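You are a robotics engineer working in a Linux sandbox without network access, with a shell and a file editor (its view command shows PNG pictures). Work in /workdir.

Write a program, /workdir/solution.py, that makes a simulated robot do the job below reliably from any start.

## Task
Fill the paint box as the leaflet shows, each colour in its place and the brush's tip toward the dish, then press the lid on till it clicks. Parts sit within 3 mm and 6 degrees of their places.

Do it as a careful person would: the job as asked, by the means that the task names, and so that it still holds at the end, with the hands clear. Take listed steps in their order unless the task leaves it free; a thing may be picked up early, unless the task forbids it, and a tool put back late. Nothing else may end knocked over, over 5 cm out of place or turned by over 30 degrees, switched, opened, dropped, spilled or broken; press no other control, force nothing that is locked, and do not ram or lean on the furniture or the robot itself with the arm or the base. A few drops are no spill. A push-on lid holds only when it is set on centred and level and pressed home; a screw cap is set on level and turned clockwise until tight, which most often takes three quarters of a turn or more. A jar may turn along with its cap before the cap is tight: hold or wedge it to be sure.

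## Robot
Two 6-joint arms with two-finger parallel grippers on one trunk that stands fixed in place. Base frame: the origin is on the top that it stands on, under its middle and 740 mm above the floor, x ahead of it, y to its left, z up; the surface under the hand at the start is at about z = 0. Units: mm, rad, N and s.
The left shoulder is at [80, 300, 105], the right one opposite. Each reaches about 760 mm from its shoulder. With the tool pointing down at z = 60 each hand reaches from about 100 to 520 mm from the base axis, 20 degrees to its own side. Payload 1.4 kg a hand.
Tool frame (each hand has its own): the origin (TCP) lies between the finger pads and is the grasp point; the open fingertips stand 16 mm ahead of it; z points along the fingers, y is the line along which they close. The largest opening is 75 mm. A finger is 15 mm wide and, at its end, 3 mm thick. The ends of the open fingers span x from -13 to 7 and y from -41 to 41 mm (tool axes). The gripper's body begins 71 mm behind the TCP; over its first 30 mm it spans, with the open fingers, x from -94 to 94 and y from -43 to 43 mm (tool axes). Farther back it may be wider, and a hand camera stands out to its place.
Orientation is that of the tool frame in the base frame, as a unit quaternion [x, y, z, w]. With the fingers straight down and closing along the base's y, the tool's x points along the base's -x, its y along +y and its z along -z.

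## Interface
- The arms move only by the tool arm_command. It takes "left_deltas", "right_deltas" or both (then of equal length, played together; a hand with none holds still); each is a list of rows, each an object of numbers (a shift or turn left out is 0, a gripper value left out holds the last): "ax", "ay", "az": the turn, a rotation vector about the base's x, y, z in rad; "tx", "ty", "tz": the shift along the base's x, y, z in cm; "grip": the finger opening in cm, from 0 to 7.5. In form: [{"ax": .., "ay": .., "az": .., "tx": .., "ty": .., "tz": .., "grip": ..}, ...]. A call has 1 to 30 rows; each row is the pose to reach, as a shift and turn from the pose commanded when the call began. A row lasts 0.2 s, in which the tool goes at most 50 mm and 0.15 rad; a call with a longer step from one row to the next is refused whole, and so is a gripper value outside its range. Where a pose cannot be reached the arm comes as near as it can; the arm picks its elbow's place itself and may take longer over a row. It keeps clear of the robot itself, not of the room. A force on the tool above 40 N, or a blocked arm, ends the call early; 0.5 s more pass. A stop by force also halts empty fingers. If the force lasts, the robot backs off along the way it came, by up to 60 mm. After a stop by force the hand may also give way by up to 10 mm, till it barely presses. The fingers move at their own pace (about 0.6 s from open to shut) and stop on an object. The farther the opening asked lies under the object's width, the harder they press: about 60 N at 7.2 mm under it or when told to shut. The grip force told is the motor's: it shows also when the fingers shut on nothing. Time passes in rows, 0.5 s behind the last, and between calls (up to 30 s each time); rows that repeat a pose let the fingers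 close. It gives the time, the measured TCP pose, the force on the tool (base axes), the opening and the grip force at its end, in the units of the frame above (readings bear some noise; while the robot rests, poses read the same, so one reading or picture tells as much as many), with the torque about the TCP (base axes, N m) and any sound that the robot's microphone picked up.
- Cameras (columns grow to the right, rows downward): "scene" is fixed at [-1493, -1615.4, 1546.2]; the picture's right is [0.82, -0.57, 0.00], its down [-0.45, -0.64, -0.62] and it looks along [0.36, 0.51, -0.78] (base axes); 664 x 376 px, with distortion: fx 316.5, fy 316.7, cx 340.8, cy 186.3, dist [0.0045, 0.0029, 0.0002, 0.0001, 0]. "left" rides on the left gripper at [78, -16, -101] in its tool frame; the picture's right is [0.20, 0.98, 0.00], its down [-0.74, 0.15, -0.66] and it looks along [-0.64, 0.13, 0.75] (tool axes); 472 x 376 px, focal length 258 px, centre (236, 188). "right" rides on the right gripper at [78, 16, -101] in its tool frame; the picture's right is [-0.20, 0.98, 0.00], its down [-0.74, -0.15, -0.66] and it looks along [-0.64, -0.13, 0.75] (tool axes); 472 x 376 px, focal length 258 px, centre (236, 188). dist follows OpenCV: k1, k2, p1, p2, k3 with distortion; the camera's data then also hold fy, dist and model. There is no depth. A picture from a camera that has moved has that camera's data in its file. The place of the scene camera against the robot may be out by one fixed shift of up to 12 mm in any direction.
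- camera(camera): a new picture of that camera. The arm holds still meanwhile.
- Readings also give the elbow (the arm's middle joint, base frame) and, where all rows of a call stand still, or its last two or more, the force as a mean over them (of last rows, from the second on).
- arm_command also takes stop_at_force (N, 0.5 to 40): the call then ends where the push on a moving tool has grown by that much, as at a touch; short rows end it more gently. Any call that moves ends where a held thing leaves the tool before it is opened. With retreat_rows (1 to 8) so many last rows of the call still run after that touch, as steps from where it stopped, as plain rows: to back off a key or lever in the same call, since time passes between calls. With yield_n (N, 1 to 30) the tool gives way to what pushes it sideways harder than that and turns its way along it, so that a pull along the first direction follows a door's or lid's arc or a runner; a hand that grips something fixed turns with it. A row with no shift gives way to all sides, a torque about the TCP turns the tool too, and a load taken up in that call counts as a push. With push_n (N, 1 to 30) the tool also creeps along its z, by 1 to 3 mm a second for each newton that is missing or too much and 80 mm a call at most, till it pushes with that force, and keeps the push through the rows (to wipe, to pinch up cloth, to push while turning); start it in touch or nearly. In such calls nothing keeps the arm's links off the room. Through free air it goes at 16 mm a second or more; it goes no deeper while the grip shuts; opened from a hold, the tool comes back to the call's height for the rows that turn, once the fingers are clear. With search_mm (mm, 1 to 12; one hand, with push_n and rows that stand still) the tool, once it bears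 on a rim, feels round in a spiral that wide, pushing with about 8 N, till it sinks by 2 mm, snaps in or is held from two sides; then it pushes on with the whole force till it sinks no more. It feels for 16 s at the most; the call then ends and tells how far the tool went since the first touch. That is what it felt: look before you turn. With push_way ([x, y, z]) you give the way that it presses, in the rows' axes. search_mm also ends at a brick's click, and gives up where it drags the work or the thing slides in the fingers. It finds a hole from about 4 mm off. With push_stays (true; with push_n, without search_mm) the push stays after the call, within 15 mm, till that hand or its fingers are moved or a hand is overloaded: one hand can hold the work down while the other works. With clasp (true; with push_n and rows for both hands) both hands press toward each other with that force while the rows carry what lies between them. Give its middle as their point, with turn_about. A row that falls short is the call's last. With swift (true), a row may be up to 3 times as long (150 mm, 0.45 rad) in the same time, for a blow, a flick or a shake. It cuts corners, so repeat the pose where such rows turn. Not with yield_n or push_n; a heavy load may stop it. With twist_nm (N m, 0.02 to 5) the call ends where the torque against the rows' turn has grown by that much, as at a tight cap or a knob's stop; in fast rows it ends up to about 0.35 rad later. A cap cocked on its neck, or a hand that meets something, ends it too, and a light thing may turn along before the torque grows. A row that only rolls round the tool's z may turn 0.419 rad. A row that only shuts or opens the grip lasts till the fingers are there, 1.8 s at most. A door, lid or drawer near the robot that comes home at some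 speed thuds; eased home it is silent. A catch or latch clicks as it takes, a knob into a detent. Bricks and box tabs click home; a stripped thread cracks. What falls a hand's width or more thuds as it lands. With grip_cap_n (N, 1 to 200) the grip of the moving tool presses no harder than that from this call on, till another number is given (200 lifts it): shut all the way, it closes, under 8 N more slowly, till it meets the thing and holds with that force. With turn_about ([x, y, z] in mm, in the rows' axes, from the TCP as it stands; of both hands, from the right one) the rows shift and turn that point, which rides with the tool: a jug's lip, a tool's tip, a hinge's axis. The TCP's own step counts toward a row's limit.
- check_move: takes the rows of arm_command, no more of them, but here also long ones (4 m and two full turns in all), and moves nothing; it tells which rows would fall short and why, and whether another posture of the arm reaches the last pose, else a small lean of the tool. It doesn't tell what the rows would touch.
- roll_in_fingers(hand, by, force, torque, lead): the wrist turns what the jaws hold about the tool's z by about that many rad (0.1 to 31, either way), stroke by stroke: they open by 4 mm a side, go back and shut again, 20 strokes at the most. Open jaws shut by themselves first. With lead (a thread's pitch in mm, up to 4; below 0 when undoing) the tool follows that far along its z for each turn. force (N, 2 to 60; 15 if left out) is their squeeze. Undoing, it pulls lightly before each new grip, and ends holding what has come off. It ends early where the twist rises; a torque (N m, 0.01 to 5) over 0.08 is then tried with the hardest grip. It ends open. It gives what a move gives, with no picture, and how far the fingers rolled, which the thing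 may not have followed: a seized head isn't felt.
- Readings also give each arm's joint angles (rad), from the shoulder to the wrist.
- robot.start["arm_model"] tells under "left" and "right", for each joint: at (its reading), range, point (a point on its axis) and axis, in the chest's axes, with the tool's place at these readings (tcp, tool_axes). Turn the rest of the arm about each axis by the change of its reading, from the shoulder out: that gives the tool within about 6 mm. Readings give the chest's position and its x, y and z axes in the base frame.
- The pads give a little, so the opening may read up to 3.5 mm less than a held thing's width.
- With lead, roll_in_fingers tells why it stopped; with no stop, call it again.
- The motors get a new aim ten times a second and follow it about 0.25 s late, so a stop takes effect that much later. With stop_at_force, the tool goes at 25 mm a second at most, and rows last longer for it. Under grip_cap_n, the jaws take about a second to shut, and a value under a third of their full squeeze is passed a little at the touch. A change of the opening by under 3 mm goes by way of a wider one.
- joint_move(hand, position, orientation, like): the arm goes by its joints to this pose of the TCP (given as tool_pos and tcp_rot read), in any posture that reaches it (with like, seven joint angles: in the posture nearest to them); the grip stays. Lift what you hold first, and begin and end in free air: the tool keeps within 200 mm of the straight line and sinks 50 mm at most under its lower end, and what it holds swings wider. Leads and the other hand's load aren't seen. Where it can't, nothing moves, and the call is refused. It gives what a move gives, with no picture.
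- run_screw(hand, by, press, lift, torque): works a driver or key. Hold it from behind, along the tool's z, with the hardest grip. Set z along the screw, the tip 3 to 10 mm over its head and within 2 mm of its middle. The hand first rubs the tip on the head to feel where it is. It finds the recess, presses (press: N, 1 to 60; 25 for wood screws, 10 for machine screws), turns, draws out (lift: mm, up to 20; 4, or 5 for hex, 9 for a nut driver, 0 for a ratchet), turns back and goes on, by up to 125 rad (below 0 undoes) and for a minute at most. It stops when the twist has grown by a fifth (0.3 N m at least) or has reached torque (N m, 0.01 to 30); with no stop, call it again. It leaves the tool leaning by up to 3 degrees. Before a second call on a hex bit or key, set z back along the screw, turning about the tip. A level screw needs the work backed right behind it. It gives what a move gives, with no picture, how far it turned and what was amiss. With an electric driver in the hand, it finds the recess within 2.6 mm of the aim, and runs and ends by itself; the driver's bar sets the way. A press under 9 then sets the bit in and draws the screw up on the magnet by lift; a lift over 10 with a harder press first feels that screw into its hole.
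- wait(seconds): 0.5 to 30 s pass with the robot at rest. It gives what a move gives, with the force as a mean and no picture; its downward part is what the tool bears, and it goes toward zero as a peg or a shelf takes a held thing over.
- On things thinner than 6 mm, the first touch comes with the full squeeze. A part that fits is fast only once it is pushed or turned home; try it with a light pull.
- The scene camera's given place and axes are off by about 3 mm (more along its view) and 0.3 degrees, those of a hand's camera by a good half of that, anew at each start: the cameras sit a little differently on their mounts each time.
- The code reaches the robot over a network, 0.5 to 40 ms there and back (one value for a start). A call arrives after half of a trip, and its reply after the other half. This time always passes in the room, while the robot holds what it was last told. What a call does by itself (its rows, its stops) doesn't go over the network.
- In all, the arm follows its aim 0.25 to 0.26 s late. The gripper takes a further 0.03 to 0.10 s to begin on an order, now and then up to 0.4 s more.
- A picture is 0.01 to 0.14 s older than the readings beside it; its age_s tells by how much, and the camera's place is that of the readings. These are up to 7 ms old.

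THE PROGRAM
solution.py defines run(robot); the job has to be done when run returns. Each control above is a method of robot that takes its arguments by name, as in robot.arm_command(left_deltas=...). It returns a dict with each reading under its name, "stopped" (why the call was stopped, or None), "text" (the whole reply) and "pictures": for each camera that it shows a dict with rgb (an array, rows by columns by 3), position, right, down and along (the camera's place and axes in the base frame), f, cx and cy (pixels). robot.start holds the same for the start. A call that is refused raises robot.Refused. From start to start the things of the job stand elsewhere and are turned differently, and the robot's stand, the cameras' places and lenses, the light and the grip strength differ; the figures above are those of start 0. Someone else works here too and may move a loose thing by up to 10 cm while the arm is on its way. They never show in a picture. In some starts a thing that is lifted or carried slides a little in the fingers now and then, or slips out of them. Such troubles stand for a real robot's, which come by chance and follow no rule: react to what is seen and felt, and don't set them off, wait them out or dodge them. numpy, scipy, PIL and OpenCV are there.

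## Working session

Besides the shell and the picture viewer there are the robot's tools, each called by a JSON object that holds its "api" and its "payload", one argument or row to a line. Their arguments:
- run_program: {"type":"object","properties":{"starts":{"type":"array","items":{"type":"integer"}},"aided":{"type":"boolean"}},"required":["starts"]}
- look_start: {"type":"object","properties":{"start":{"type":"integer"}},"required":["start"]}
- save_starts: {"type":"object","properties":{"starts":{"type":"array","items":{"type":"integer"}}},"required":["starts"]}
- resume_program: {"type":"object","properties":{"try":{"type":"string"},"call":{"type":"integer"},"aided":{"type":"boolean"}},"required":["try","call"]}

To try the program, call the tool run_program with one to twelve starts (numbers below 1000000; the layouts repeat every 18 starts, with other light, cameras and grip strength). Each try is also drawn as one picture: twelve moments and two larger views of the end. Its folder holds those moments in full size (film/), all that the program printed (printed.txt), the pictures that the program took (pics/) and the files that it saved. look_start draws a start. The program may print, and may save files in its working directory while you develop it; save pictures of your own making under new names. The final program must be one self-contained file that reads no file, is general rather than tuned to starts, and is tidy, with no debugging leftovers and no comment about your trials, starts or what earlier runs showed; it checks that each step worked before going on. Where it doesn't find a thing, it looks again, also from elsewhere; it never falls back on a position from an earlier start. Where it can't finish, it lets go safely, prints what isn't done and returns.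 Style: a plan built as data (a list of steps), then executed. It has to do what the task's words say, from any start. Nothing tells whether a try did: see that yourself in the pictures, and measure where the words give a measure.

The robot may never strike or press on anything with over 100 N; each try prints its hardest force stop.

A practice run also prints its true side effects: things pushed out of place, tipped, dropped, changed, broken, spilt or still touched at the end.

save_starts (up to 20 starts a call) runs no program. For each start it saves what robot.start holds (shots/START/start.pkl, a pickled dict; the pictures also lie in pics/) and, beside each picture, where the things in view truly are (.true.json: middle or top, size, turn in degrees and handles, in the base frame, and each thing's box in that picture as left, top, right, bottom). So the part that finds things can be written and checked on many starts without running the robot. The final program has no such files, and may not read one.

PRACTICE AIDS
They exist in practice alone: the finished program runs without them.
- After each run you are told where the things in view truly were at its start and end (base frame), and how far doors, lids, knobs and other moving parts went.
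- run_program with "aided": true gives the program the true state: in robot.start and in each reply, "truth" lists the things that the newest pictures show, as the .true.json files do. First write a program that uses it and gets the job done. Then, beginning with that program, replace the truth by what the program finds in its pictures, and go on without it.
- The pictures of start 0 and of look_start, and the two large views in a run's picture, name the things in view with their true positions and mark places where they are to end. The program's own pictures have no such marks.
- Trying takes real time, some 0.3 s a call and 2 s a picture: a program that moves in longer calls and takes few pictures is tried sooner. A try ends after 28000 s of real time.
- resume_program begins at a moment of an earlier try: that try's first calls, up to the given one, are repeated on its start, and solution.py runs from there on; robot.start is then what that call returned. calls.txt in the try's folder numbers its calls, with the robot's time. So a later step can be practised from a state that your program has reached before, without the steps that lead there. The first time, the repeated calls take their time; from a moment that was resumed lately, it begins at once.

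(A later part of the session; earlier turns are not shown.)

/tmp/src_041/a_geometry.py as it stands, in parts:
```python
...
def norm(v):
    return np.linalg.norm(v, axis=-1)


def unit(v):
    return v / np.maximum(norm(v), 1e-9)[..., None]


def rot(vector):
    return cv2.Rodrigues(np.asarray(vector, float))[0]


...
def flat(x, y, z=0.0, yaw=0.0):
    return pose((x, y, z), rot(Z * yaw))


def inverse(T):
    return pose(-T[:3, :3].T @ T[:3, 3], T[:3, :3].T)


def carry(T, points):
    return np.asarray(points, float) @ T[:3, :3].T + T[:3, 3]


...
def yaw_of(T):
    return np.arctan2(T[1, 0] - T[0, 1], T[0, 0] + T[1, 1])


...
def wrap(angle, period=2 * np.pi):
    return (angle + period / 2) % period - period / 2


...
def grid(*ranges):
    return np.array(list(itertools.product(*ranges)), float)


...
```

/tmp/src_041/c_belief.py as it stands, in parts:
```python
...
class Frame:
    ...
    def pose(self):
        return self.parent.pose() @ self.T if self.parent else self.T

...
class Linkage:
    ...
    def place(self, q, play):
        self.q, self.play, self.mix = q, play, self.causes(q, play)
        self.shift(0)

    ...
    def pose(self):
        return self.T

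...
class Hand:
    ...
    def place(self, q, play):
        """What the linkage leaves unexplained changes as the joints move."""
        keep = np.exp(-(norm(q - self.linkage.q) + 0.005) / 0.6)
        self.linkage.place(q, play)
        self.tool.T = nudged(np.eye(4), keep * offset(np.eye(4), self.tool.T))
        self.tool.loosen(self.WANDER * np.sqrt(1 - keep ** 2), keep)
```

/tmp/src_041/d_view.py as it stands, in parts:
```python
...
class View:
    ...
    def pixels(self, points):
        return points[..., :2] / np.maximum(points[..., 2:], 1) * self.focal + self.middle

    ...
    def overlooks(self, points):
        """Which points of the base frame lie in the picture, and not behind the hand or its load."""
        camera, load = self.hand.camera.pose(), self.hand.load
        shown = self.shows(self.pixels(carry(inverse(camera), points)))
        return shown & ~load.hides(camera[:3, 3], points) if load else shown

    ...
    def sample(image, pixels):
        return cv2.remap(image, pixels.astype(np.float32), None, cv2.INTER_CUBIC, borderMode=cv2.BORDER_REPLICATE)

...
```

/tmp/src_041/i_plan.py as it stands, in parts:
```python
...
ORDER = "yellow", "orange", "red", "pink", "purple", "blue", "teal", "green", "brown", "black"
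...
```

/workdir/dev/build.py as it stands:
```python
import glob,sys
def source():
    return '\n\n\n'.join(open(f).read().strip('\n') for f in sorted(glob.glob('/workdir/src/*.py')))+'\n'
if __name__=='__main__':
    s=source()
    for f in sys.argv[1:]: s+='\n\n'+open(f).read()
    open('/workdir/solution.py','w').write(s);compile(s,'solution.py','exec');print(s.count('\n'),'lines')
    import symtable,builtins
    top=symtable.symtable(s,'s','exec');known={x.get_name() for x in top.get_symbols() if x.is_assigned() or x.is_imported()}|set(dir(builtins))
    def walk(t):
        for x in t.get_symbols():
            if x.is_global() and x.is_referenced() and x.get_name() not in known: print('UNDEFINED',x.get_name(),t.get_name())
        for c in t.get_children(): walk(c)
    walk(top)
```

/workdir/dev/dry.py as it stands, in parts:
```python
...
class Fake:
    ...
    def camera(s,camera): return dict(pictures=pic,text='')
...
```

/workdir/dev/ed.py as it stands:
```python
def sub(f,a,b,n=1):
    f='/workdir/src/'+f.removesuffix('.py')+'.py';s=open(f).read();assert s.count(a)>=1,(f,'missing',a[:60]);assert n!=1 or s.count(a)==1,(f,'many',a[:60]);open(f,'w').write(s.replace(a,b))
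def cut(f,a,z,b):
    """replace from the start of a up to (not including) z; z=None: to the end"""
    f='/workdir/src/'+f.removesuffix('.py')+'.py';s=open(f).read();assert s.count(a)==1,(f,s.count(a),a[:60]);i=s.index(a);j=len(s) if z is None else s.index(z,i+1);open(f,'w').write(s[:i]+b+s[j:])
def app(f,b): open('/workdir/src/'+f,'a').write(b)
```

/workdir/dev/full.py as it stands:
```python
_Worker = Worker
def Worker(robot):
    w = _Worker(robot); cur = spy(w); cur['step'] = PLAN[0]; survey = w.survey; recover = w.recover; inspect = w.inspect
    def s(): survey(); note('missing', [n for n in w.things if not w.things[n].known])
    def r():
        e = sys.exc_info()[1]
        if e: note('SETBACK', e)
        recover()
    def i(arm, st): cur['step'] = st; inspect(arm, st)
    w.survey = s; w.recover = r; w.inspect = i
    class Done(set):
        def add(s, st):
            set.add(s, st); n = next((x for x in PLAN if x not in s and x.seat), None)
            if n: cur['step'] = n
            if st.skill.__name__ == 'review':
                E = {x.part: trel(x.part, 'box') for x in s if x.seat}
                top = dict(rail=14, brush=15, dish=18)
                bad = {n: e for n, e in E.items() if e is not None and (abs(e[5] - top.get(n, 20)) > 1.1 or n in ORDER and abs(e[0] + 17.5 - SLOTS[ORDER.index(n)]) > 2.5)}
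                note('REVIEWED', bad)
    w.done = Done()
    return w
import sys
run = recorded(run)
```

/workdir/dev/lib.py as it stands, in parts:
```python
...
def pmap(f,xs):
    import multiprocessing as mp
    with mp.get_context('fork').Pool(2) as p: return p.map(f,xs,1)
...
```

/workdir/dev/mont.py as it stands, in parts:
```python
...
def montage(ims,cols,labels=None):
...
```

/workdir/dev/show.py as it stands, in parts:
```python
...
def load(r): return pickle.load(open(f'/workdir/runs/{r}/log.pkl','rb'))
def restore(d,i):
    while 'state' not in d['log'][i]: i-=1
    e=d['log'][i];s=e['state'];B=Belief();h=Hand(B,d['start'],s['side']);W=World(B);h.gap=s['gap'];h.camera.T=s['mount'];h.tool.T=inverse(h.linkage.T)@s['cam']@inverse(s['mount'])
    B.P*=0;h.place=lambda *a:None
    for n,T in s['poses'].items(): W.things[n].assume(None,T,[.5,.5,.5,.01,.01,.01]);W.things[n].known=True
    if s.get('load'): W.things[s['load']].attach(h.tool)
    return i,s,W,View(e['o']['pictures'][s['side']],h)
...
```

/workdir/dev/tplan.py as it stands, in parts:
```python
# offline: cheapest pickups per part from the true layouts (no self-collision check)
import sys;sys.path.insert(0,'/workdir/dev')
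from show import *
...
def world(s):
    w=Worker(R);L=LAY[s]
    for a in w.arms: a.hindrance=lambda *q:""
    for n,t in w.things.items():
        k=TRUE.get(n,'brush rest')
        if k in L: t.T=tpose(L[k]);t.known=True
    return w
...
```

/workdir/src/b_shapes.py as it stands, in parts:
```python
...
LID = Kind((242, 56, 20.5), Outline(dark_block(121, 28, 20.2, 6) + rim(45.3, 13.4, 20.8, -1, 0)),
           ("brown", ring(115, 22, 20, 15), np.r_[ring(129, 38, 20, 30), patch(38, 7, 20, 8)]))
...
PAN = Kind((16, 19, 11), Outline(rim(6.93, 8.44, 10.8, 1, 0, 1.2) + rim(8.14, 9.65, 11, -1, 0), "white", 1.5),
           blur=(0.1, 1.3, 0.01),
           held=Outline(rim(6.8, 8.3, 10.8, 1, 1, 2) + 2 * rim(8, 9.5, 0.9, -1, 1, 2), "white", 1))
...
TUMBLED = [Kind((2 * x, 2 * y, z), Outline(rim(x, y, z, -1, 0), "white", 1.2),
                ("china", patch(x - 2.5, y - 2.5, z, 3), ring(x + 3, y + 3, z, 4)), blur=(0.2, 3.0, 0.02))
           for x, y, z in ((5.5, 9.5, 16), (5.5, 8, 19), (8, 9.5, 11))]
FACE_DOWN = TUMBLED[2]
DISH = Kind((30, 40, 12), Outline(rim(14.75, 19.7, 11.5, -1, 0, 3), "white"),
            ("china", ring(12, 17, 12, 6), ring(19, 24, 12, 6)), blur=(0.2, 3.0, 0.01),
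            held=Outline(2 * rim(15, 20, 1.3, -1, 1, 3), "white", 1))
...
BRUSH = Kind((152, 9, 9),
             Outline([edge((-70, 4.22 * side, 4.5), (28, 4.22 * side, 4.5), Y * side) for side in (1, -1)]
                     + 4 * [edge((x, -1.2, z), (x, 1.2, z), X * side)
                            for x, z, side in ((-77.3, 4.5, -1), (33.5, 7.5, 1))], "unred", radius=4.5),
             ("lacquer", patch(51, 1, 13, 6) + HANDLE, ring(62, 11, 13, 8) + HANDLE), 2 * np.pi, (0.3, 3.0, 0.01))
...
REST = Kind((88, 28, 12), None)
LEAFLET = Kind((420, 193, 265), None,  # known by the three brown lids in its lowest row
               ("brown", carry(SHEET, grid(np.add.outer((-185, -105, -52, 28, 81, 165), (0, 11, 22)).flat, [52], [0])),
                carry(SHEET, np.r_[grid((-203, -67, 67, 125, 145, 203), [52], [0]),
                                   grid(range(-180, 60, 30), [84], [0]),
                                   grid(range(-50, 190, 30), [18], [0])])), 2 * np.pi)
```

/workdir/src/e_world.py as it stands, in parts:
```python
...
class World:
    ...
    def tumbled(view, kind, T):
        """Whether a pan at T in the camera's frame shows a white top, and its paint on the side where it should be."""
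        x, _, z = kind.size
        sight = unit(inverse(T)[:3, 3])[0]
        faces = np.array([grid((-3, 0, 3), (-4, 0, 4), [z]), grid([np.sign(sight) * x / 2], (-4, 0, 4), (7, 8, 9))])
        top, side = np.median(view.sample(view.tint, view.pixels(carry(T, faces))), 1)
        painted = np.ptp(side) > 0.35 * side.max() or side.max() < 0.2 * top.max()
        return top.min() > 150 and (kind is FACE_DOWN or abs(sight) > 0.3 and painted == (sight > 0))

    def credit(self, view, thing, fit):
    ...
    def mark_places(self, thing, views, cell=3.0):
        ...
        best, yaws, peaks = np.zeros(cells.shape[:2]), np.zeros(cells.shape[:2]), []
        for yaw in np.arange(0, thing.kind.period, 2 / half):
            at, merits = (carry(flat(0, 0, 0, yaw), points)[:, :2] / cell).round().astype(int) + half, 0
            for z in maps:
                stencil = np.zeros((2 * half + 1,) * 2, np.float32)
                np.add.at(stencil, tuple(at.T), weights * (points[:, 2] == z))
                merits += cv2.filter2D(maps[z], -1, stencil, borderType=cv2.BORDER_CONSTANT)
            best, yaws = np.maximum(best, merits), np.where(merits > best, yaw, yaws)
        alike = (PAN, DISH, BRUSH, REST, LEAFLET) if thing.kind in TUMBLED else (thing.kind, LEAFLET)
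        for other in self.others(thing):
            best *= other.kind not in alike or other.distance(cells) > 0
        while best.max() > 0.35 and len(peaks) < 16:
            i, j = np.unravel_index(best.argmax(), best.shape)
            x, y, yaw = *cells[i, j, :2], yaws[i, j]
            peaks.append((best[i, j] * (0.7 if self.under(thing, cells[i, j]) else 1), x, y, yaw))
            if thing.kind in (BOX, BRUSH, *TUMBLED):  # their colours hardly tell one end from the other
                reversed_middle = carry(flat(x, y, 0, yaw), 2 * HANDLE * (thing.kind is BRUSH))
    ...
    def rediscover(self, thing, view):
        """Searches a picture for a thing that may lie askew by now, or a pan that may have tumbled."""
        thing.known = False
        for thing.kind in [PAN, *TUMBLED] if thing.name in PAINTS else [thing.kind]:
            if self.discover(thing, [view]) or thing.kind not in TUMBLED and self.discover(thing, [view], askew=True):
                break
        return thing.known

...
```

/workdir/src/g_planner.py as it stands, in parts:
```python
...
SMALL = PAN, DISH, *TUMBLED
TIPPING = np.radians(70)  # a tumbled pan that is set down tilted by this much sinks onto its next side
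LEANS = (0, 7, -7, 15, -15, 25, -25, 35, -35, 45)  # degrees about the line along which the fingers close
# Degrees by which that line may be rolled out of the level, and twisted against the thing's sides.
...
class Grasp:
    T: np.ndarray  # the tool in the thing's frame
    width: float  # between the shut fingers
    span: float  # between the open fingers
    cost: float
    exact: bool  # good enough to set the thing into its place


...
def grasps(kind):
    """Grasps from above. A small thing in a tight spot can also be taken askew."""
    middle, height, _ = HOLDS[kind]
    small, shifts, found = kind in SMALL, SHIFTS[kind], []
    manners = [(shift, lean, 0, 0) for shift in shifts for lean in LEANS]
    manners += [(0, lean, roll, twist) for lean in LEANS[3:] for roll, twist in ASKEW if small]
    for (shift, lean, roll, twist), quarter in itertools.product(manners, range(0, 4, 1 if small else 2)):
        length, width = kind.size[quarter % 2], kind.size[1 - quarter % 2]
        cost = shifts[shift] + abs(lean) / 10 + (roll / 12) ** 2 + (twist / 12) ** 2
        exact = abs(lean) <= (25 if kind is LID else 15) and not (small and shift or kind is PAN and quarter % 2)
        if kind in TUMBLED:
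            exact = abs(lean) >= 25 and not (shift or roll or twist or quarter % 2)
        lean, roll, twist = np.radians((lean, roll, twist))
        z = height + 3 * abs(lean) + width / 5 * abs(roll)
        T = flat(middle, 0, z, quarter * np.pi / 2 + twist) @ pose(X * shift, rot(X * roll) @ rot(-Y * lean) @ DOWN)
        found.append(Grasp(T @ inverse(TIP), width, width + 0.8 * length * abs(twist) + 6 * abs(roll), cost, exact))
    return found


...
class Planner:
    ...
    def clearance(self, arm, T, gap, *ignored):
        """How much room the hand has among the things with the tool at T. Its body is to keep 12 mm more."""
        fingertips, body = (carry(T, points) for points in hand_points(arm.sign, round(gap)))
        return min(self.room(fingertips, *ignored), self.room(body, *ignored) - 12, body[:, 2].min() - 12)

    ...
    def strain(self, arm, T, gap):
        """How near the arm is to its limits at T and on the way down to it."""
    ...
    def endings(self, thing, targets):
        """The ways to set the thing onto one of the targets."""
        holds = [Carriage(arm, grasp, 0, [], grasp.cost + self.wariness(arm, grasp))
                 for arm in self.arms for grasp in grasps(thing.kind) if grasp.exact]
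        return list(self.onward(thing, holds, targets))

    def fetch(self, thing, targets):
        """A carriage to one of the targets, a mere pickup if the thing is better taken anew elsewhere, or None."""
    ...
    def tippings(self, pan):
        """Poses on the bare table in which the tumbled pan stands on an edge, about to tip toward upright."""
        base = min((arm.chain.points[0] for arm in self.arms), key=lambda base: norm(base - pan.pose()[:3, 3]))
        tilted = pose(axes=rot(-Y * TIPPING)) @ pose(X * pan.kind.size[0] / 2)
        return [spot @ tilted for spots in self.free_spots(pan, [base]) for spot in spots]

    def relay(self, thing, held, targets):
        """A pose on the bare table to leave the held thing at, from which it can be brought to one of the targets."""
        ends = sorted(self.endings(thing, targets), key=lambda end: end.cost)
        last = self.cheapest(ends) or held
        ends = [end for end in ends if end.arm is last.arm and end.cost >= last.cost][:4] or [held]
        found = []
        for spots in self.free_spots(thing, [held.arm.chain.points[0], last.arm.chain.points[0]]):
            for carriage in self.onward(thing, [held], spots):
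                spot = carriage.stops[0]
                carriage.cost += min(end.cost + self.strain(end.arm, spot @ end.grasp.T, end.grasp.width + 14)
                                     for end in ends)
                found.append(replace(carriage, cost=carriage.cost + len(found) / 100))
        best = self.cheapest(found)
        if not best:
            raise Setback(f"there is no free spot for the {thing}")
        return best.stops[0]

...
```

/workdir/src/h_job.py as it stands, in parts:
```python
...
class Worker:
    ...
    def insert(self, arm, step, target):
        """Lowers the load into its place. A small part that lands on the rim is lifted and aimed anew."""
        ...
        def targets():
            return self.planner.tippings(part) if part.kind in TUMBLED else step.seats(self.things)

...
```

```bash
cd /workdir && cat > /tmp/e.py <<'E'
import sys,re;sys.path.insert(0,'/workdir/dev')
from ed import *
sub('g_planner','''TIPPING = np.radians(70)  # a tumbled pan that is set down tilted by this much sinks onto its next side
''','')
sub('g_planner','''        if kind in TUMBLED:
            exact = abs(lean) >= 25 and not (shift or roll or twist or quarter % 2)
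''','''        if kind in TUMBLED:  # to tip it over, the hand has to lean
            exact = abs(lean) >= 25 and not (shift or roll or twist or quarter % 2)
            cost -= 2.5 * exact
''')
sub('g_planner','''        tilted = pose(axes=rot(-Y * TIPPING)) @ pose(X * pan.kind.size[0] / 2)
''','''        tilt = np.radians(70 if pan.kind is FACE_DOWN else 60)
        tilted = pose(axes=rot(-Y * tilt)) @ pose(X * pan.kind.size[0] / 2)
''')
sub('g_planner','''one of the targets."""
        ends = sorted(''','''one of the targets."""
        def retake(end, spot):
            T, gap = spot @ end.grasp.T, end.grasp.width + 14
            return end.cost + self.strain(end.arm, T, gap) + max(4 - self.clearance(end.arm, T, gap, thing), 0)

        ends = sorted(''')
sub('g_planner','''                spot = carriage.stops[0]
                carriage.cost += min(end.cost + self.strain(end.arm, spot @ end.grasp.T, end.grasp.width + 14)
                                     for end in ends)
''','''                carriage.cost += min(retake(end, carriage.stops[0]) for end in ends)
''')
sub('g_planner','# good enough to set the thing into its place','# good enough to set the thing into its place, or to tip it over')
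sub('e_world','(PAN, DISH, BRUSH, REST, LEAFLET) if','(PAN, DISH, LID, BRUSH, REST, LEAFLET) if')
E
python3 /tmp/e.py; cat > /tmp/t6.py <<'E'
import sys;sys.path.insert(0,'/workdir/dev')
from tplan import *
def lean(T): return round(-np.degrees(np.arcsin(T[2,0])))
def one(s):
  out=f'{s}:'
  for k in TUMBLED[::2]:
    w=world(s);P=w.planner;t=[w.things[n] for n in ORDER if w.things[n].known][s%7];t.kind=k;out+=' |'
    for _ in range(4):
        c=P.fetch(t,P.tippings(t))
        if not c: out+=' None';break
        if len(c.stops)>1: out+=f' direct {c.arm.side[0]} {c.cost:.1f} {lean(c.grasp.T)}';break
        c.cost=0;c.stops=[];t.T=P.relay(t,c,P.tippings(t));out+=f' relay{t.T[:2,3].round()}'
  print(out,flush=True)
pmap(one,range(18))
E
timeout 570 python3 /tmp/t6.py
```

```text
1: | direct l 0.0 25 | direct l 1.0 35
0: | relay[340. 260.] direct l 0.0 25 | relay[340. 260.] direct l 0.0 -25
2: | relay[230.  80.] direct l 0.0 25 | relay[230.  80.] direct l 0.0 -25
3: | relay[340. 300.] direct l 0.0 25 | relay[150. 550.] direct l 0.0 -25
5: | direct l 0.0 -25 | direct l 0.0 -25
4: | relay[190.  40.] direct l 0.0 -25 | relay[190.  40.] direct l 0.0 -25
7: | direct l 0.0 25 | direct l 1.0 35
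8: | direct l 0.0 25 | direct l 0.1 -25
6: | relay[160.  40.] direct l 0.0 25 | relay[210.  50.] direct l 0.0 -25
9: | direct l 0.0 -25 | direct l 0.0 -25
11: | direct r 0.0 25 | direct r 1.0 35
12: | direct l 0.0 25 | direct l 1.0 35
10: | relay[320. 190.] direct l 0.0 25 | relay[320. 190.] direct l 0.0 -25
13: | direct l 0.0 -25 | direct l 0.0 -25
14: | direct l 0.0 25 | direct l 1.0 35
15: | direct l 0.0 -25 | direct l 0.0 -25
16: | direct l 0.0 -25 | direct l 0.0 -25
17: | direct l 0.0 25 | direct r 0.0 -25
```

```bash
cd /workdir && python3 dev/build.py dev/rec.py dev/full.py dev/tumble.py
```

```text
2190 lines
```

{"api": "run_program", "payload": {
  "starts": [1028,5,1041,1036],
  "aided": true
}}

```text
start 1028: the program ran to its end; ended at 283 s after 198 calls; force stops 0; side effects: none; picture: runs/043_start1028/film.png
truly, at the start (base frame, mm): paint box middle [234.0, 186.0, 5.0], turned 6.0 degrees; pan rail middle [500.0, 357.0, 4.0], turned -89.0 degrees; mixing dish middle [380.0, 107.0, 6.0], turned -72.0 degrees; paint brush middle [421.0, 332.0, 13.0], turned -90.0 degrees; paint box lid middle [468.0, 88.0, 10.0], turned 80.0 degrees; brush rest middle [421.0, 354.0, 6.0], turned -90.0 degrees; grey paint pan middle [326.0, 340.0, 10.0], turned -83.0 degrees; paint pan tray middle [299.0, 390.0, 6.0], turned -90.0 degrees; paint pan tray middle [299.0, -100.0, 6.0], turned -90.0 degrees; paint box leaflet middle [634.0, 92.0, 133.0], turned -91.0 degrees
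truly, at the end (base frame, mm): paint box middle [234.0, 186.0, 5.0], turned 6.0 degrees; orange paint pan middle [224.0, 28.0, 6.0], turned 155.0 degrees; pink paint pan middle [272.0, -251.0, 6.0], turned -103.0 degrees; purple paint pan middle [196.0, -242.0, 6.0], turned -165.0 degrees; brown paint pan middle [160.0, -136.0, 6.0], turned -39.0 degrees; black paint pan middle [269.0, 120.0, 6.0], turned 0.0 degrees; mixing dish middle [380.0, 107.0, 6.0], turned -72.0 degrees; paint box lid middle [468.0, 88.0, 10.0], turned 80.0 degrees; paint pan tray middle [299.0, -100.0, 6.0], turned -90.0 degrees; paint pan tray middle [299.0, 390.0, 6.0], turned -90.0 degrees; paint box leaflet middle [634.0, 92.0, 133.0], turned -91.0 degrees
calls 198 pics 46 cpu 47

start 5: the program ran to its end; ended at 454 s after 318 calls; force stops 0; side effects: none; picture: runs/043_start5/film.png
truly, at the start (base frame, mm): paint box middle [294.0, 145.0, 5.0], turned -90.0 degrees; pan rail middle [381.0, 187.0, 4.0], turned -91.0 degrees; yellow paint pan middle [385.0, 511.0, 6.0], turned 148.0 degrees; purple paint pan middle [502.0, -104.0, 6.0], turned -95.0 degrees; black paint pan middle [427.0, 297.0, 6.0], turned 170.0 degrees; paint brush middle [432.0, 400.0, 13.0], turned -75.0 degrees; paint box lid middle [466.0, 135.0, 10.0], turned -83.0 degrees; grey paint pan middle [326.0, 340.0, 10.0], turned -83.0 degrees; brush rest middle [426.0, 421.0, 6.0], turned -75.0 degrees; paint pan tray middle [299.0, 390.0, 6.0], turned -90.0 degrees; paint pan tray middle [299.0, -100.0, 6.0], turned -90.0 degrees; paint box leaflet middle [650.0, 256.0, 133.0], turned -91.0 degrees
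truly, at the end (base frame, mm): paint box middle [294.0, 145.0, 5.0], turned -90.0 degrees; pan rail middle [381.0, 187.0, 4.0], turned -91.0 degrees; pink paint pan middle [178.0, -56.0, 6.0], turned -60.0 degrees; purple paint pan middle [502.0, -104.0, 6.0], turned -95.0 degrees; teal paint pan middle [212.0, 63.0, 8.0], turned -121.0 degrees; green paint pan middle [378.0, 25.0, 6.0], turned 95.0 degrees; brown paint pan middle [172.0, 21.0, 6.0], turned -155.0 degrees; mixing dish middle [214.0, 123.0, 6.0], turned 155.0 degrees; paint box lid middle [466.0, 135.0, 10.0], turned -83.0 degrees; paint pan tray middle [299.0, -100.0, 6.0], turned -90.0 degrees; paint pan tray middle [299.0, 390.0, 6.0], turned -90.0 degrees
calls 318 pics 66 cpu 73

start 1041: the program ran to its end; ended at 385 s after 265 calls; force stops 0; side effects: none; picture: runs/043_start1041/film.png
truly, at the start (base frame, mm): paint box middle [310.0, 226.0, 5.0], turned -88.0 degrees; pan rail middle [379.0, 260.0, 4.0], turned -90.0 degrees; blue paint pan middle [406.0, 350.0, 6.0], turned 160.0 degrees; teal paint pan middle [424.0, 523.0, 6.0], turned 173.0 degrees; mixing dish middle [462.0, -57.0, 6.0], turned 157.0 degrees; paint brush middle [473.0, 410.0, 13.0], turned -82.0 degrees; paint box lid middle [450.0, 185.0, 10.0], turned -97.0 degrees; brush rest middle [470.0, 432.0, 6.0], turned -82.0 degrees; paint box leaflet middle [617.0, 198.0, 133.0], turned -89.0 degrees; paint pan tray middle [187.0, 499.0, 6.0], turned -75.0 degrees; paint pan tray middle [272.0, -26.0, 6.0], turned -71.0 degrees
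truly, at the end (base frame, mm): paint box middle [310.0, 226.0, 5.0], turned -88.0 degrees; pan rail middle [379.0, 260.0, 4.0], turned -90.0 degrees; pink paint pan middle [241.0, 164.0, 6.0], turned 4.0 degrees; purple paint pan middle [245.0, 103.0, 6.0], turned 1.0 degrees; brown paint pan middle [393.0, -5.0, 6.0], turned 34.0 degrees; mixing dish middle [462.0, -57.0, 6.0], turned 157.0 degrees; paint box lid middle [450.0, 185.0, 10.0], turned -97.0 degrees; paint pan tray middle [272.0, -26.0, 6.0], turned -71.0 degrees
calls 265 pics 56 cpu 66

start 1036: the program ran to its end; ended at 293 s after 203 calls; force stops 0; side effects: none; picture: runs/043_start1036/film.png
truly, at the start (base frame, mm): paint box middle [199.0, 104.0, 5.0], turned -89.0 degrees; pan rail middle [273.0, 97.0, 4.0], turned -90.0 degrees; paint box lid middle [384.0, 96.0, 10.0], turned -96.0 degrees; paint pan tray middle [199.0, 340.0, 6.0], turned -90.0 degrees; paint box leaflet middle [543.0, 95.0, 133.0], turned -90.0 degrees; paint pan tray middle [199.0, -150.0, 6.0], turned -90.0 degrees
truly, at the end (base frame, mm): paint box middle [199.0, 104.0, 5.0], turned -89.0 degrees; pan rail middle [273.0, 97.0, 4.0], turned -90.0 degrees; red paint pan middle [176.0, 546.0, 6.0], turned 92.0 degrees; blue paint pan middle [231.0, 499.0, 6.0], turned 3.0 degrees; brown paint pan middle [286.0, -279.0, 6.0], turned -75.0 degrees; black paint pan middle [336.0, 422.0, 8.0], turned 62.0 degrees; paint brush middle [306.0, 304.0, 13.0], turned -95.0 degrees; paint box lid middle [384.0, 96.0, 10.0], turned -96.0 degrees; brush rest middle [308.0, 326.0, 6.0], turned -95.0 degrees; paint pan tray middle [199.0, 340.0, 6.0], turned -90.0 degrees; paint pan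 tray middle [199.0, -150.0, 6.0], turned -90.0 degrees; paint box leaflet middle [543.0, 95.0, 133.0], turned -90.0 degrees
calls 203 pics 47 cpu 40
```

```bash
cd /workdir && for r in runs/043*; do echo $r; cut -c1-150 $r/notes.txt | grep -v "head pan\|aside"; done
```

```text
runs/043_start1028
61 missing ['blue']
65 pick teal left direct cost 0.0 grasp 0.0 19.0 35.0 [299. 266.   0.]
88 FLIPPED teal False (11.0, 19.0, 16) [333. 269.   0.] 31 ([336.0, 265.0, 8.0], -151.0, 90)
92 pick green left direct cost 0.0 grasp 0.0 16 32.0 [120.  96.   0.]
97 FLIP ! green the green pan is not where it was ([124.0, 97.0, 6.0], -119.0, 0)
97 SETBACK the green pan is not where it was
104 pick black left direct cost 0.1 grasp 0.0 19.0 35.0 [249. 266.   0.]
124 FLIPPED black False (11.0, 19.0, 16) [265. 121.   0.] 30 ([267.0, 118.0, 8.0], -152.0, 90)
128 pick black left direct cost 0.0 grasp 0.0 19.0 35.0 [265. 121.   0.]
153 FLIPPED black True (16, 19.0, 11) [265. 122.  -0.] 0 ([269.0, 120.0, 6.0], 0.0, 180)
runs/043_start1036
61 missing ['yellow']
65 pick black left direct cost 0.6 grasp 0.0 19.0 35.0 [339. 487.   0.]
90 FLIPPED black True (11.0, 19.0, 16) [282. 455.  -0.] 59 ([265.0, 459.0, 8.0], 63.0, 90)
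94 pick red left direct cost 0.0 grasp 0.0 16 32.0 [157. 508.   0.]
117 FLIPPED red True (11.0, 16, 19) [183. 545.  -0.] 0 ([176.0, 546.0, 6.0], 92.0, 0)
121 pick blue left direct cost 0.0 grasp 0.0 19.0 35.0 [227. 463.   0.]
143 FLIPPED blue False (11.0, 19.0, 16) [256. 499.   0.] 0 ([234.0, 503.0, 8.0], -178.0, 90)
147 pick blue left direct cost 0.5 grasp 0.0 19.0 35.0 [256. 499.   0.]
167 FLIPPED blue True (16, 19.0, 11) [252. 495.  -0.] 1 ([231.0, 499.0, 6.0], 3.0, 180)
runs/043_start1041
61 missing []
63 pick blue left RELAY cost 1.8 grasp 1.6 19.0 31.0 [410. 345.   0.]
93 pick blue left direct cost 0.0 grasp 0.0 19.0 35.0 [318. 399.   0.]
116 FLIPPED blue False (11.0, 19.0, 16) [317. 396.   0.] 60 ([310.0, 400.0, 8.0], -116.0, 90)
118 pick yellow left RELAY cost 0.0 grasp 0.0 16 32.0 [335. 521.   0.]
149 pick yellow left direct cost 0.0 grasp 0.0 16 32.0 [316. 448.   0.]
155 FLIP ! yellow the yellow pan is not where it was ([309.0, 451.0, 6.0], -149.0, 0)
155 SETBACK the yellow pan is not where it was
162 pick purple left direct cost 1.7 grasp 1.0 19.0 26.0 [299.  20.   4.]
189 FLIPPED purple True (11.0, 19.0, 16) [247. 103.  -0.] 1 ([248.0, 106.0, 8.0], -179.0, 90)
193 pick purple left direct cost 0.0 grasp 0.0 19.0 35.0 [247. 103.   0.]
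219 FLIPPED purple True (16, 19.0, 11) [244. 100.  -0.] -1 ([245.0, 103.0, 6.0], 1.0, 180)
runs/043_start5
61 missing []
63 pick teal left RELAY cost 0.0 grasp 0.0 19.0 35.0 [345. 175.   0.]
93 pick teal left direct cost 0.0 grasp 0.0 19.0 35.0 [210.  61.   0.]
118 FLIPPED teal False (11.0, 19.0, 16) [212.  67.   0.] -120 ([212.0, 63.0, 8.0], -121.0, 90)
120 pick pink right RELAY cost 0.0 grasp 0.0 16 32.0 [114. -25.   0.]
156 pick pink left direct cost 0.0 grasp 0.0 16 32.0 [208.  -0.   0.]
186 FLIPPED pink False (11.0, 16, 19) [190. -46.   0.] -150 ([178.0, -56.0, 6.0], -60.0, 0)
188 pick black left RELAY cost 0.0 grasp 0.0 16 32.0 [424. 308.   0.]
216 pick black left direct cost 0.0 grasp 0.0 19.0 35.0 [217. 530.   0.]
239 FLIPPED black False (11.0, 19.0, 16) [213. 529.   0.] 0 ([219.0, 521.0, 8.0], -179.0, 90)
243 pick black left direct cost 0.0 grasp 0.0 19.0 35.0 [213. 529.   0.]
265 FLIPPED black True (16, 19.0, 11) [218. 530.   0.] 0 ([226.0, 520.0, 6.0], 0.0, 180)
```

```bash
cd /workdir && cat > dev/tcrop.py <<'E'
import sys;sys.path.insert(0,'/workdir/dev')
from show import *
def crop(v,p,k=3,h=32):
    u,w=v.pixels(carry(inverse(v.hand.camera.pose()),p)).round().astype(int)
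    im=cv2.copyMakeBorder(v.rgb[...,::-1].astype(np.uint8),h,h,h,h,0)[w:w+2*h,u:u+2*h]
    return cv2.resize(im,None,fx=k,fy=k,interpolation=cv2.INTER_CUBIC)
if __name__=='__main__':
  ims=[];lab=[]
  for r in sys.argv[1:]:
    d=load(r);m=next(i for i,e in enumerate(d['log']) if 'made' in e)
    fl={l.split()[2]:int(l.split()[0])-1 for l in open(f'/workdir/runs/{r}/notes.txt') if 'FLIPPED' in l}
    for n,(k,T) in d['log'][m]['made'].items():
        if k==1: continue
        row=[]
        for i in [fl[n]]+[i for i in range(m+1,len(d['log'])) if 'state' in d['log'][i]]:
            _,S,W,v=restore(d,i);p=S['poses'][n][:3,3]+Z*8
            if v.overlooks(p): row.append((crop(v,p),f'{n} {i}'))
        row=(row+[(row[0][0]*0,'')]*10)[:10];ims+=[a for a,b in row];lab+=[b for a,b in row]
  cv2.imwrite('/tmp/a.png',montage(ims,10,lab))
E
python3 dev/tcrop.py 043_start1028 043_start1036 043_start1041 043_start5
```

```text
(no output)
```

View /tmp/a.png

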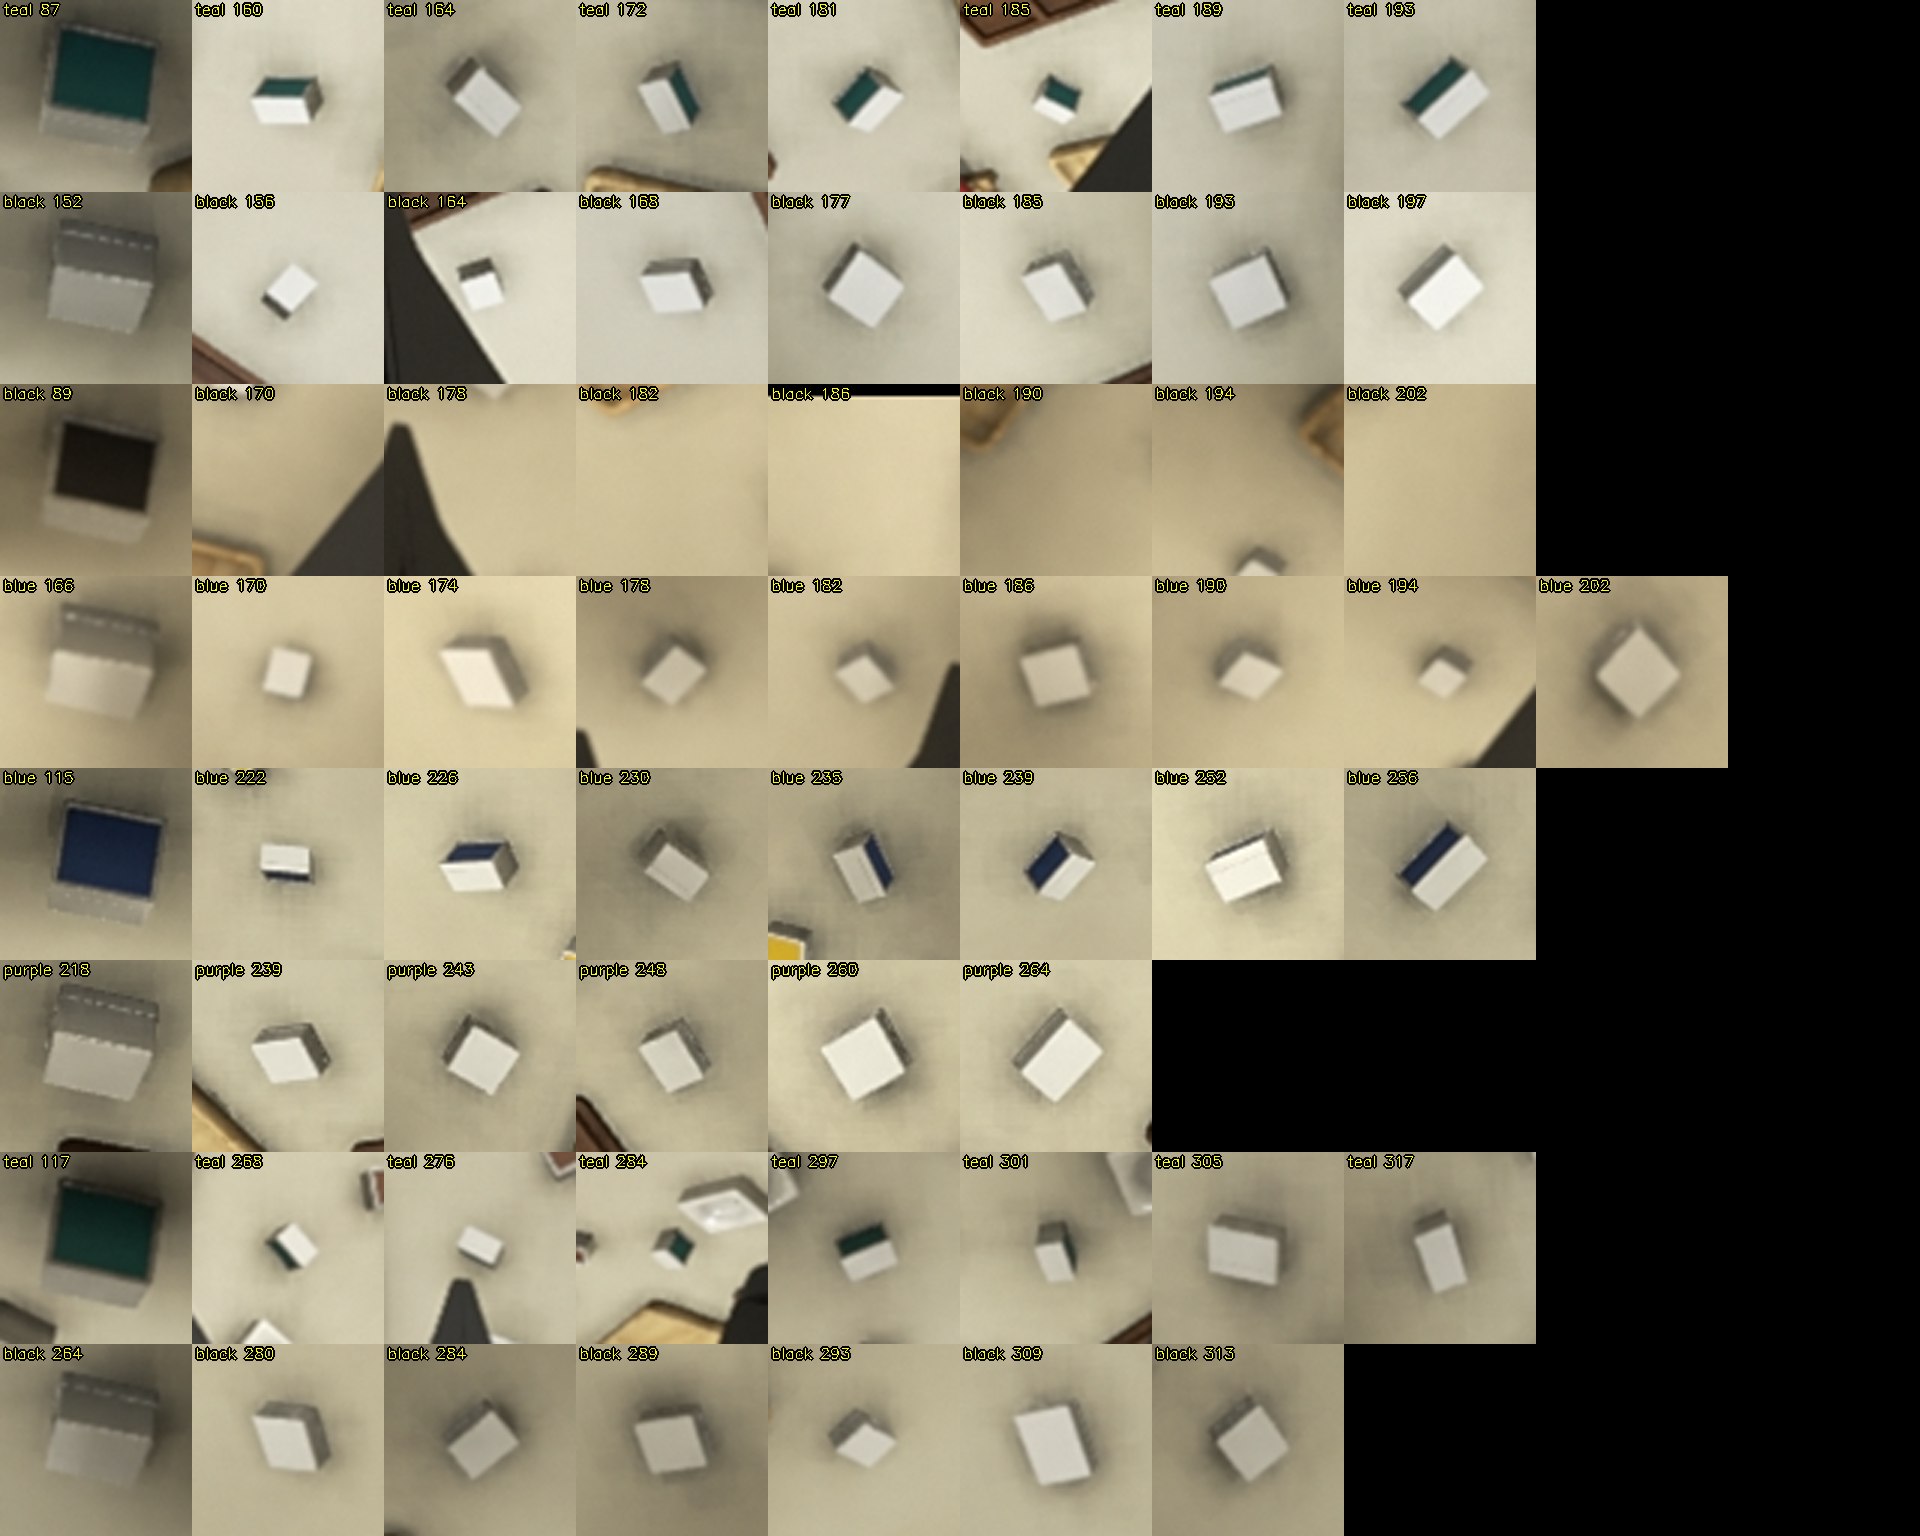

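```bash
cd /workdir && cat > /tmp/e.py <<'E'
import sys,re;sys.path.insert(0,'/workdir/dev')
from ed import *
sub('e_world','''        painted = np.ptp(side) > 0.35 * side.max() or side.max() < 0.2 * top.max()
        return top.min() > 150 and (kind is FACE_DOWN or abs(sight) > 0.3 and painted == (sight > 0))
''','''        shade = (side / (top + 1)).min()
        return top.min() > 150 and (kind is FACE_DOWN or sight > 0.3 and shade < 0.25 or sight < -0.4 and shade > 0.35)
''')
E
python3 /tmp/e.py; cat > dev/ttumble.py <<'E'
import sys;sys.path.insert(0,'/workdir/dev')
from tcrop import *
def one(r):
    d=load(r);m=next(i for i,e in enumerate(d['log']) if 'made' in e);out=[]
    for n,(k,T) in d['log'][m]['made'].items():
        if k==1 and r<'044' or (r,n)==('043_start1036','black'): continue
        for i in [i for i in range(m+1,len(d['log'])) if 'state' in d['log'][i]]:
            _,S,W,v=restore(d,i);P=S['poses'][n]@flat(0,0,0,np.pi);t=W.things[n]
            if not v.overlooks(P[:3,3]+Z*8): continue
            L=[];tb=W.tumbled;mt=W.match;mer=W.merit
            def f(th,place,*a):
                fits=[];W.match=lambda *a:(fits.append(mt(*a)),fits[-1])[1]
                x=mer(th,place,*a);W.match=mt
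                if norm(P[:2,3]-place[:2])<12 and fits[0] and th.kind in TUMBLED and (th.kind is FACE_DOWN or abs(wrap(place[2]-yaw_of(P)))<1.5):
                    fit=fits[0];xx,_,z=th.kind.size;s=unit(inverse(fit.T)[:3,3])[0]
                    faces=np.array([grid((-3,0,3),(-4,0,4),[z]),grid([np.sign(s)*xx/2],(-4,0,4),(7,8,9))]);top,side=np.median(v.sample(v.tint,v.pixels(carry(fit.T,faces))),1)
                    L.append(f'k{TUMBLED.index(th.kind)} {fit.share:.2f} y{np.degrees(wrap(place[2]-yaw_of(P),np.pi)):.0f}'+(f' s{s:.2f} sh{(side/(top+1)).min():.2f} top{top.min():.0f}' if TUMBLED.index(th.kind)==k else ''))
                return x
            W.merit=f;ok=W.rediscover(t,v)
            res='none' if not ok else 'FAR' if norm((t.T-P)[:2,3])>8 else 'KIND' if t.kind is not TUMBLED[k] else 'DIR' if abs(wrap(yaw_of(t.T)-yaw_of(P),np.pi*(2-(k==2))))>.3 else 'ok'
            out.append(f'{r[9:]} {n} k{k} {i} {res} '+(' | '.join(L[:4]) if res!='ok' or os.environ.get('V') else ''))
    return out
o=sum(pmap(one,sys.argv[1:]),[]);print('\n'.join(l for l in o if ' ok ' not in l or os.environ.get('V')));print(sum(' ok ' in l for l in o),len(o))
E
V=1 python3 dev/ttumble.py 043_start1028 043_start1036 043_start1041 043_start5
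```

```text
1028 teal k0 160 ok k0 1.00 y7 s0.46 sh0.17 top205
1028 teal k0 164 none k0 1.00 y-12 s-0.06 sh0.59 top211 | k1 0.80 y-8 | k2 0.43 y64 | k2 0.43 y64
1028 teal k0 172 ok k0 1.00 y-12 s0.42 sh0.17 top215
1028 teal k0 181 ok k0 1.00 y7 s0.64 sh0.14 top208
1028 teal k0 185 ok k0 1.00 y-31 s0.71 sh0.15 top211
1028 teal k0 189 none k0 1.00 y-12 s0.21 sh0.38 top208 | k1 0.80 y-8 | k2 0.43 y65 | k2 0.43 y65
1028 teal k0 193 none k0 0.85 y-12 s0.51 sh0.15 top208 | k1 0.80 y-8 | k2 0.41 y65 | k2 0.41 y65
1028 black k2 156 ok k0 0.56 y-0 | k1 0.57 y-0 | k2 1.00 y-0 s0.06 sh0.77 top198 | k2 1.00 y-0 s-0.06 sh0.77 top198
1028 black k2 164 ok k0 1.00 y-8 | k1 0.57 y-0 | k2 0.95 y-0 s-0.09 sh0.76 top200 | k2 0.95 y-0 s0.09 sh0.76 top200
1028 black k2 168 ok k0 0.59 y-0 | k1 0.50 y-0 | k2 1.00 y-0 s0.43 sh0.44 top201 | k2 1.00 y-0 s-0.43 sh0.44 top201
1028 black k2 177 ok k0 0.56 y-1 | k1 0.50 y-1 | k2 0.97 y-1 s-0.09 sh0.58 top207 | k2 0.97 y-1 s0.09 sh0.58 top207
1028 black k2 185 ok k0 0.56 y-1 | k1 0.50 y-1 | k2 1.00 y-1 s0.44 sh0.44 top200 | k2 1.00 y-1 s-0.44 sh0.44 top200
1028 black k2 193 ok k0 0.56 y-1 | k1 0.50 y-1 | k2 1.00 y-1 s0.20 sh0.54 top208 | k2 1.00 y-1 s-0.20 sh0.54 top208
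1028 black k2 197 ok k0 0.50 y-1 | k1 0.50 y-1 | k2 0.96 y-1 s0.46 sh0.40 top202 | k2 0.96 y-1 s-0.46 sh0.40 top202
1036 blue k2 170 ok k0 0.56 y-1 | k1 0.55 y-1 | k2 1.00 y-1 s-0.08 sh0.68 top208 | k2 1.00 y-1 s0.08 sh0.68 top208
1036 blue k2 174 none k0 0.56 y-1 | k1 0.53 y-1 | k2 0.50 y-85 s0.34 sh0.52 top211 | k2 0.50 y-85 s-0.34 sh0.52 top211
1036 blue k2 178 ok k0 0.59 y-1 | k1 0.50 y-1 | k2 1.00 y-1 s0.42 sh0.56 top202 | k2 1.00 y-1 s-0.42 sh0.56 top202
1036 blue k2 182 FAR k0 0.59 y-1
1036 blue k2 186 ok k0 0.56 y-1 | k1 0.50 y-1 | k2 1.00 y-1 s-0.21 sh0.52 top210 | k2 1.00 y-1 s0.21 sh0.52 top210
1036 blue k2 190 ok k0 0.59 y-1 | k1 0.50 y-1 | k2 1.00 y-1 s0.34 sh0.54 top207 | k2 1.00 y-1 s-0.34 sh0.54 top207
1036 blue k2 194 FAR k0 0.59 y-1
1036 blue k2 202 ok k0 0.56 y-1 | k1 0.50 y-1 | k2 1.00 y-1 s0.03 sh0.75 top205 | k2 1.00 y-1 s-0.03 sh0.75 top205
1041 blue k0 222 ok k0 1.00 y-6 s0.30 sh0.22 top212
1041 blue k0 226 ok k0 1.00 y-6 s0.39 sh0.19 top210
1041 blue k0 230 none k0 1.00 y-6 s-0.15 sh0.45 top209 | k1 0.80 y5 | k2 0.56 y-6 | k2 0.56 y-6
1041 blue k0 235 ok k0 1.00 y-6 s0.38 sh0.19 top209
1041 blue k0 239 ok k0 0.98 y-6 s0.59 sh0.15 top211
1041 blue k0 252 none k0 1.00 y-6 s0.13 sh0.39 top219 | k1 0.80 y5 | k2 0.56 y-6 | k2 0.56 y-6
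1041 blue k0 256 ok k0 0.93 y-6 s0.45 sh0.16 top212
1041 purple k2 239 ok k0 0.59 y0 | k1 0.57 y0 | k2 1.00 y0 s0.36 sh0.48 top213 | k2 1.00 y0 s-0.36 sh0.48 top213
1041 purple k2 243 ok k0 0.62 y0 | k1 0.53 y0 | k2 1.00 y0 s-0.16 sh0.39 top216 | k2 1.00 y0 s0.16 sh0.39 top216
1041 purple k2 248 ok k0 0.56 y0 | k1 0.50 y0 | k2 1.00 y0 s0.42 sh0.44 top210 | k2 1.00 y0 s-0.42 sh0.44 top210
1041 purple k2 260 ok k0 0.56 y0 | k1 0.50 y0 | k2 1.00 y0 s0.11 sh0.61 top222 | k2 1.00 y0 s-0.11 sh0.61 top222
1041 purple k2 264 ok k0 0.56 y0 | k1 0.50 y0 | k2 1.00 y0 s0.40 sh0.43 top218 | k2 1.00 y0 s-0.40 sh0.43 top218
5 teal k0 268 ok k0 1.00 y-4 s0.40 sh0.21 top209
5 teal k0 276 none k0 1.00 y-4 s0.20 sh0.38 top208 | k1 0.80 y8 | k2 0.70 y-4 | k2 0.70 y-4
5 teal k0 284 none 
5 teal k0 297 ok k0 0.96 y-4 s0.53 sh0.12 top210
5 teal k0 301 none k0 1.00 y-3 s0.25 sh0.23 top208 | k1 0.80 y8 | k2 0.56 y-3 | k2 0.56 y-3
5 teal k0 305 none k0 1.00 y-3 s-0.24 sh0.47 top217 | k1 0.80 y8 | k2 0.56 y-3 | k2 0.56 y-3
5 teal k0 317 none k0 1.00 y-3 s0.01 sh0.82 top214 | k1 0.80 y8 | k2 0.56 y-3 | k2 0.56 y-3
5 black k2 280 ok k0 0.59 y-1 | k1 0.53 y-1 | k2 1.00 y-1 s0.43 sh0.44 top210 | k2 1.00 y-1 s-0.43 sh0.44 top210
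5 black k2 284 ok k0 0.56 y-1 | k1 0.50 y-1 | k2 1.00 y-1 s0.43 sh0.51 top206 | k2 1.00 y-1 s-0.43 sh0.51 top206
5 black k2 289 ok k0 0.56 y-1 | k1 0.50 y-1 | k2 1.00 y-1 s-0.28 sh0.40 top211 | k2 1.00 y-1 s0.28 sh0.40 top211
5 black k2 293 none k0 0.56 y-1 | k1 0.61 y-1 | k2 0.67 y-86 s0.62 sh0.50 top204 | k2 0.67 y-86 s-0.62 sh0.50 top204
5 black k2 309 ok k0 0.56 y-1 | k1 0.50 y-1 | k2 1.00 y-1 s0.28 sh0.46 top216 | k2 1.00 y-1 s-0.28 sh0.46 top216
5 black k2 313 ok k0 0.56 y-1 | k1 0.50 y-1 | k2 1.00 y-1 s-0.04 sh0.64 top208 | k2 1.00 y-1 s0.04 sh0.64 top208
33 47
```

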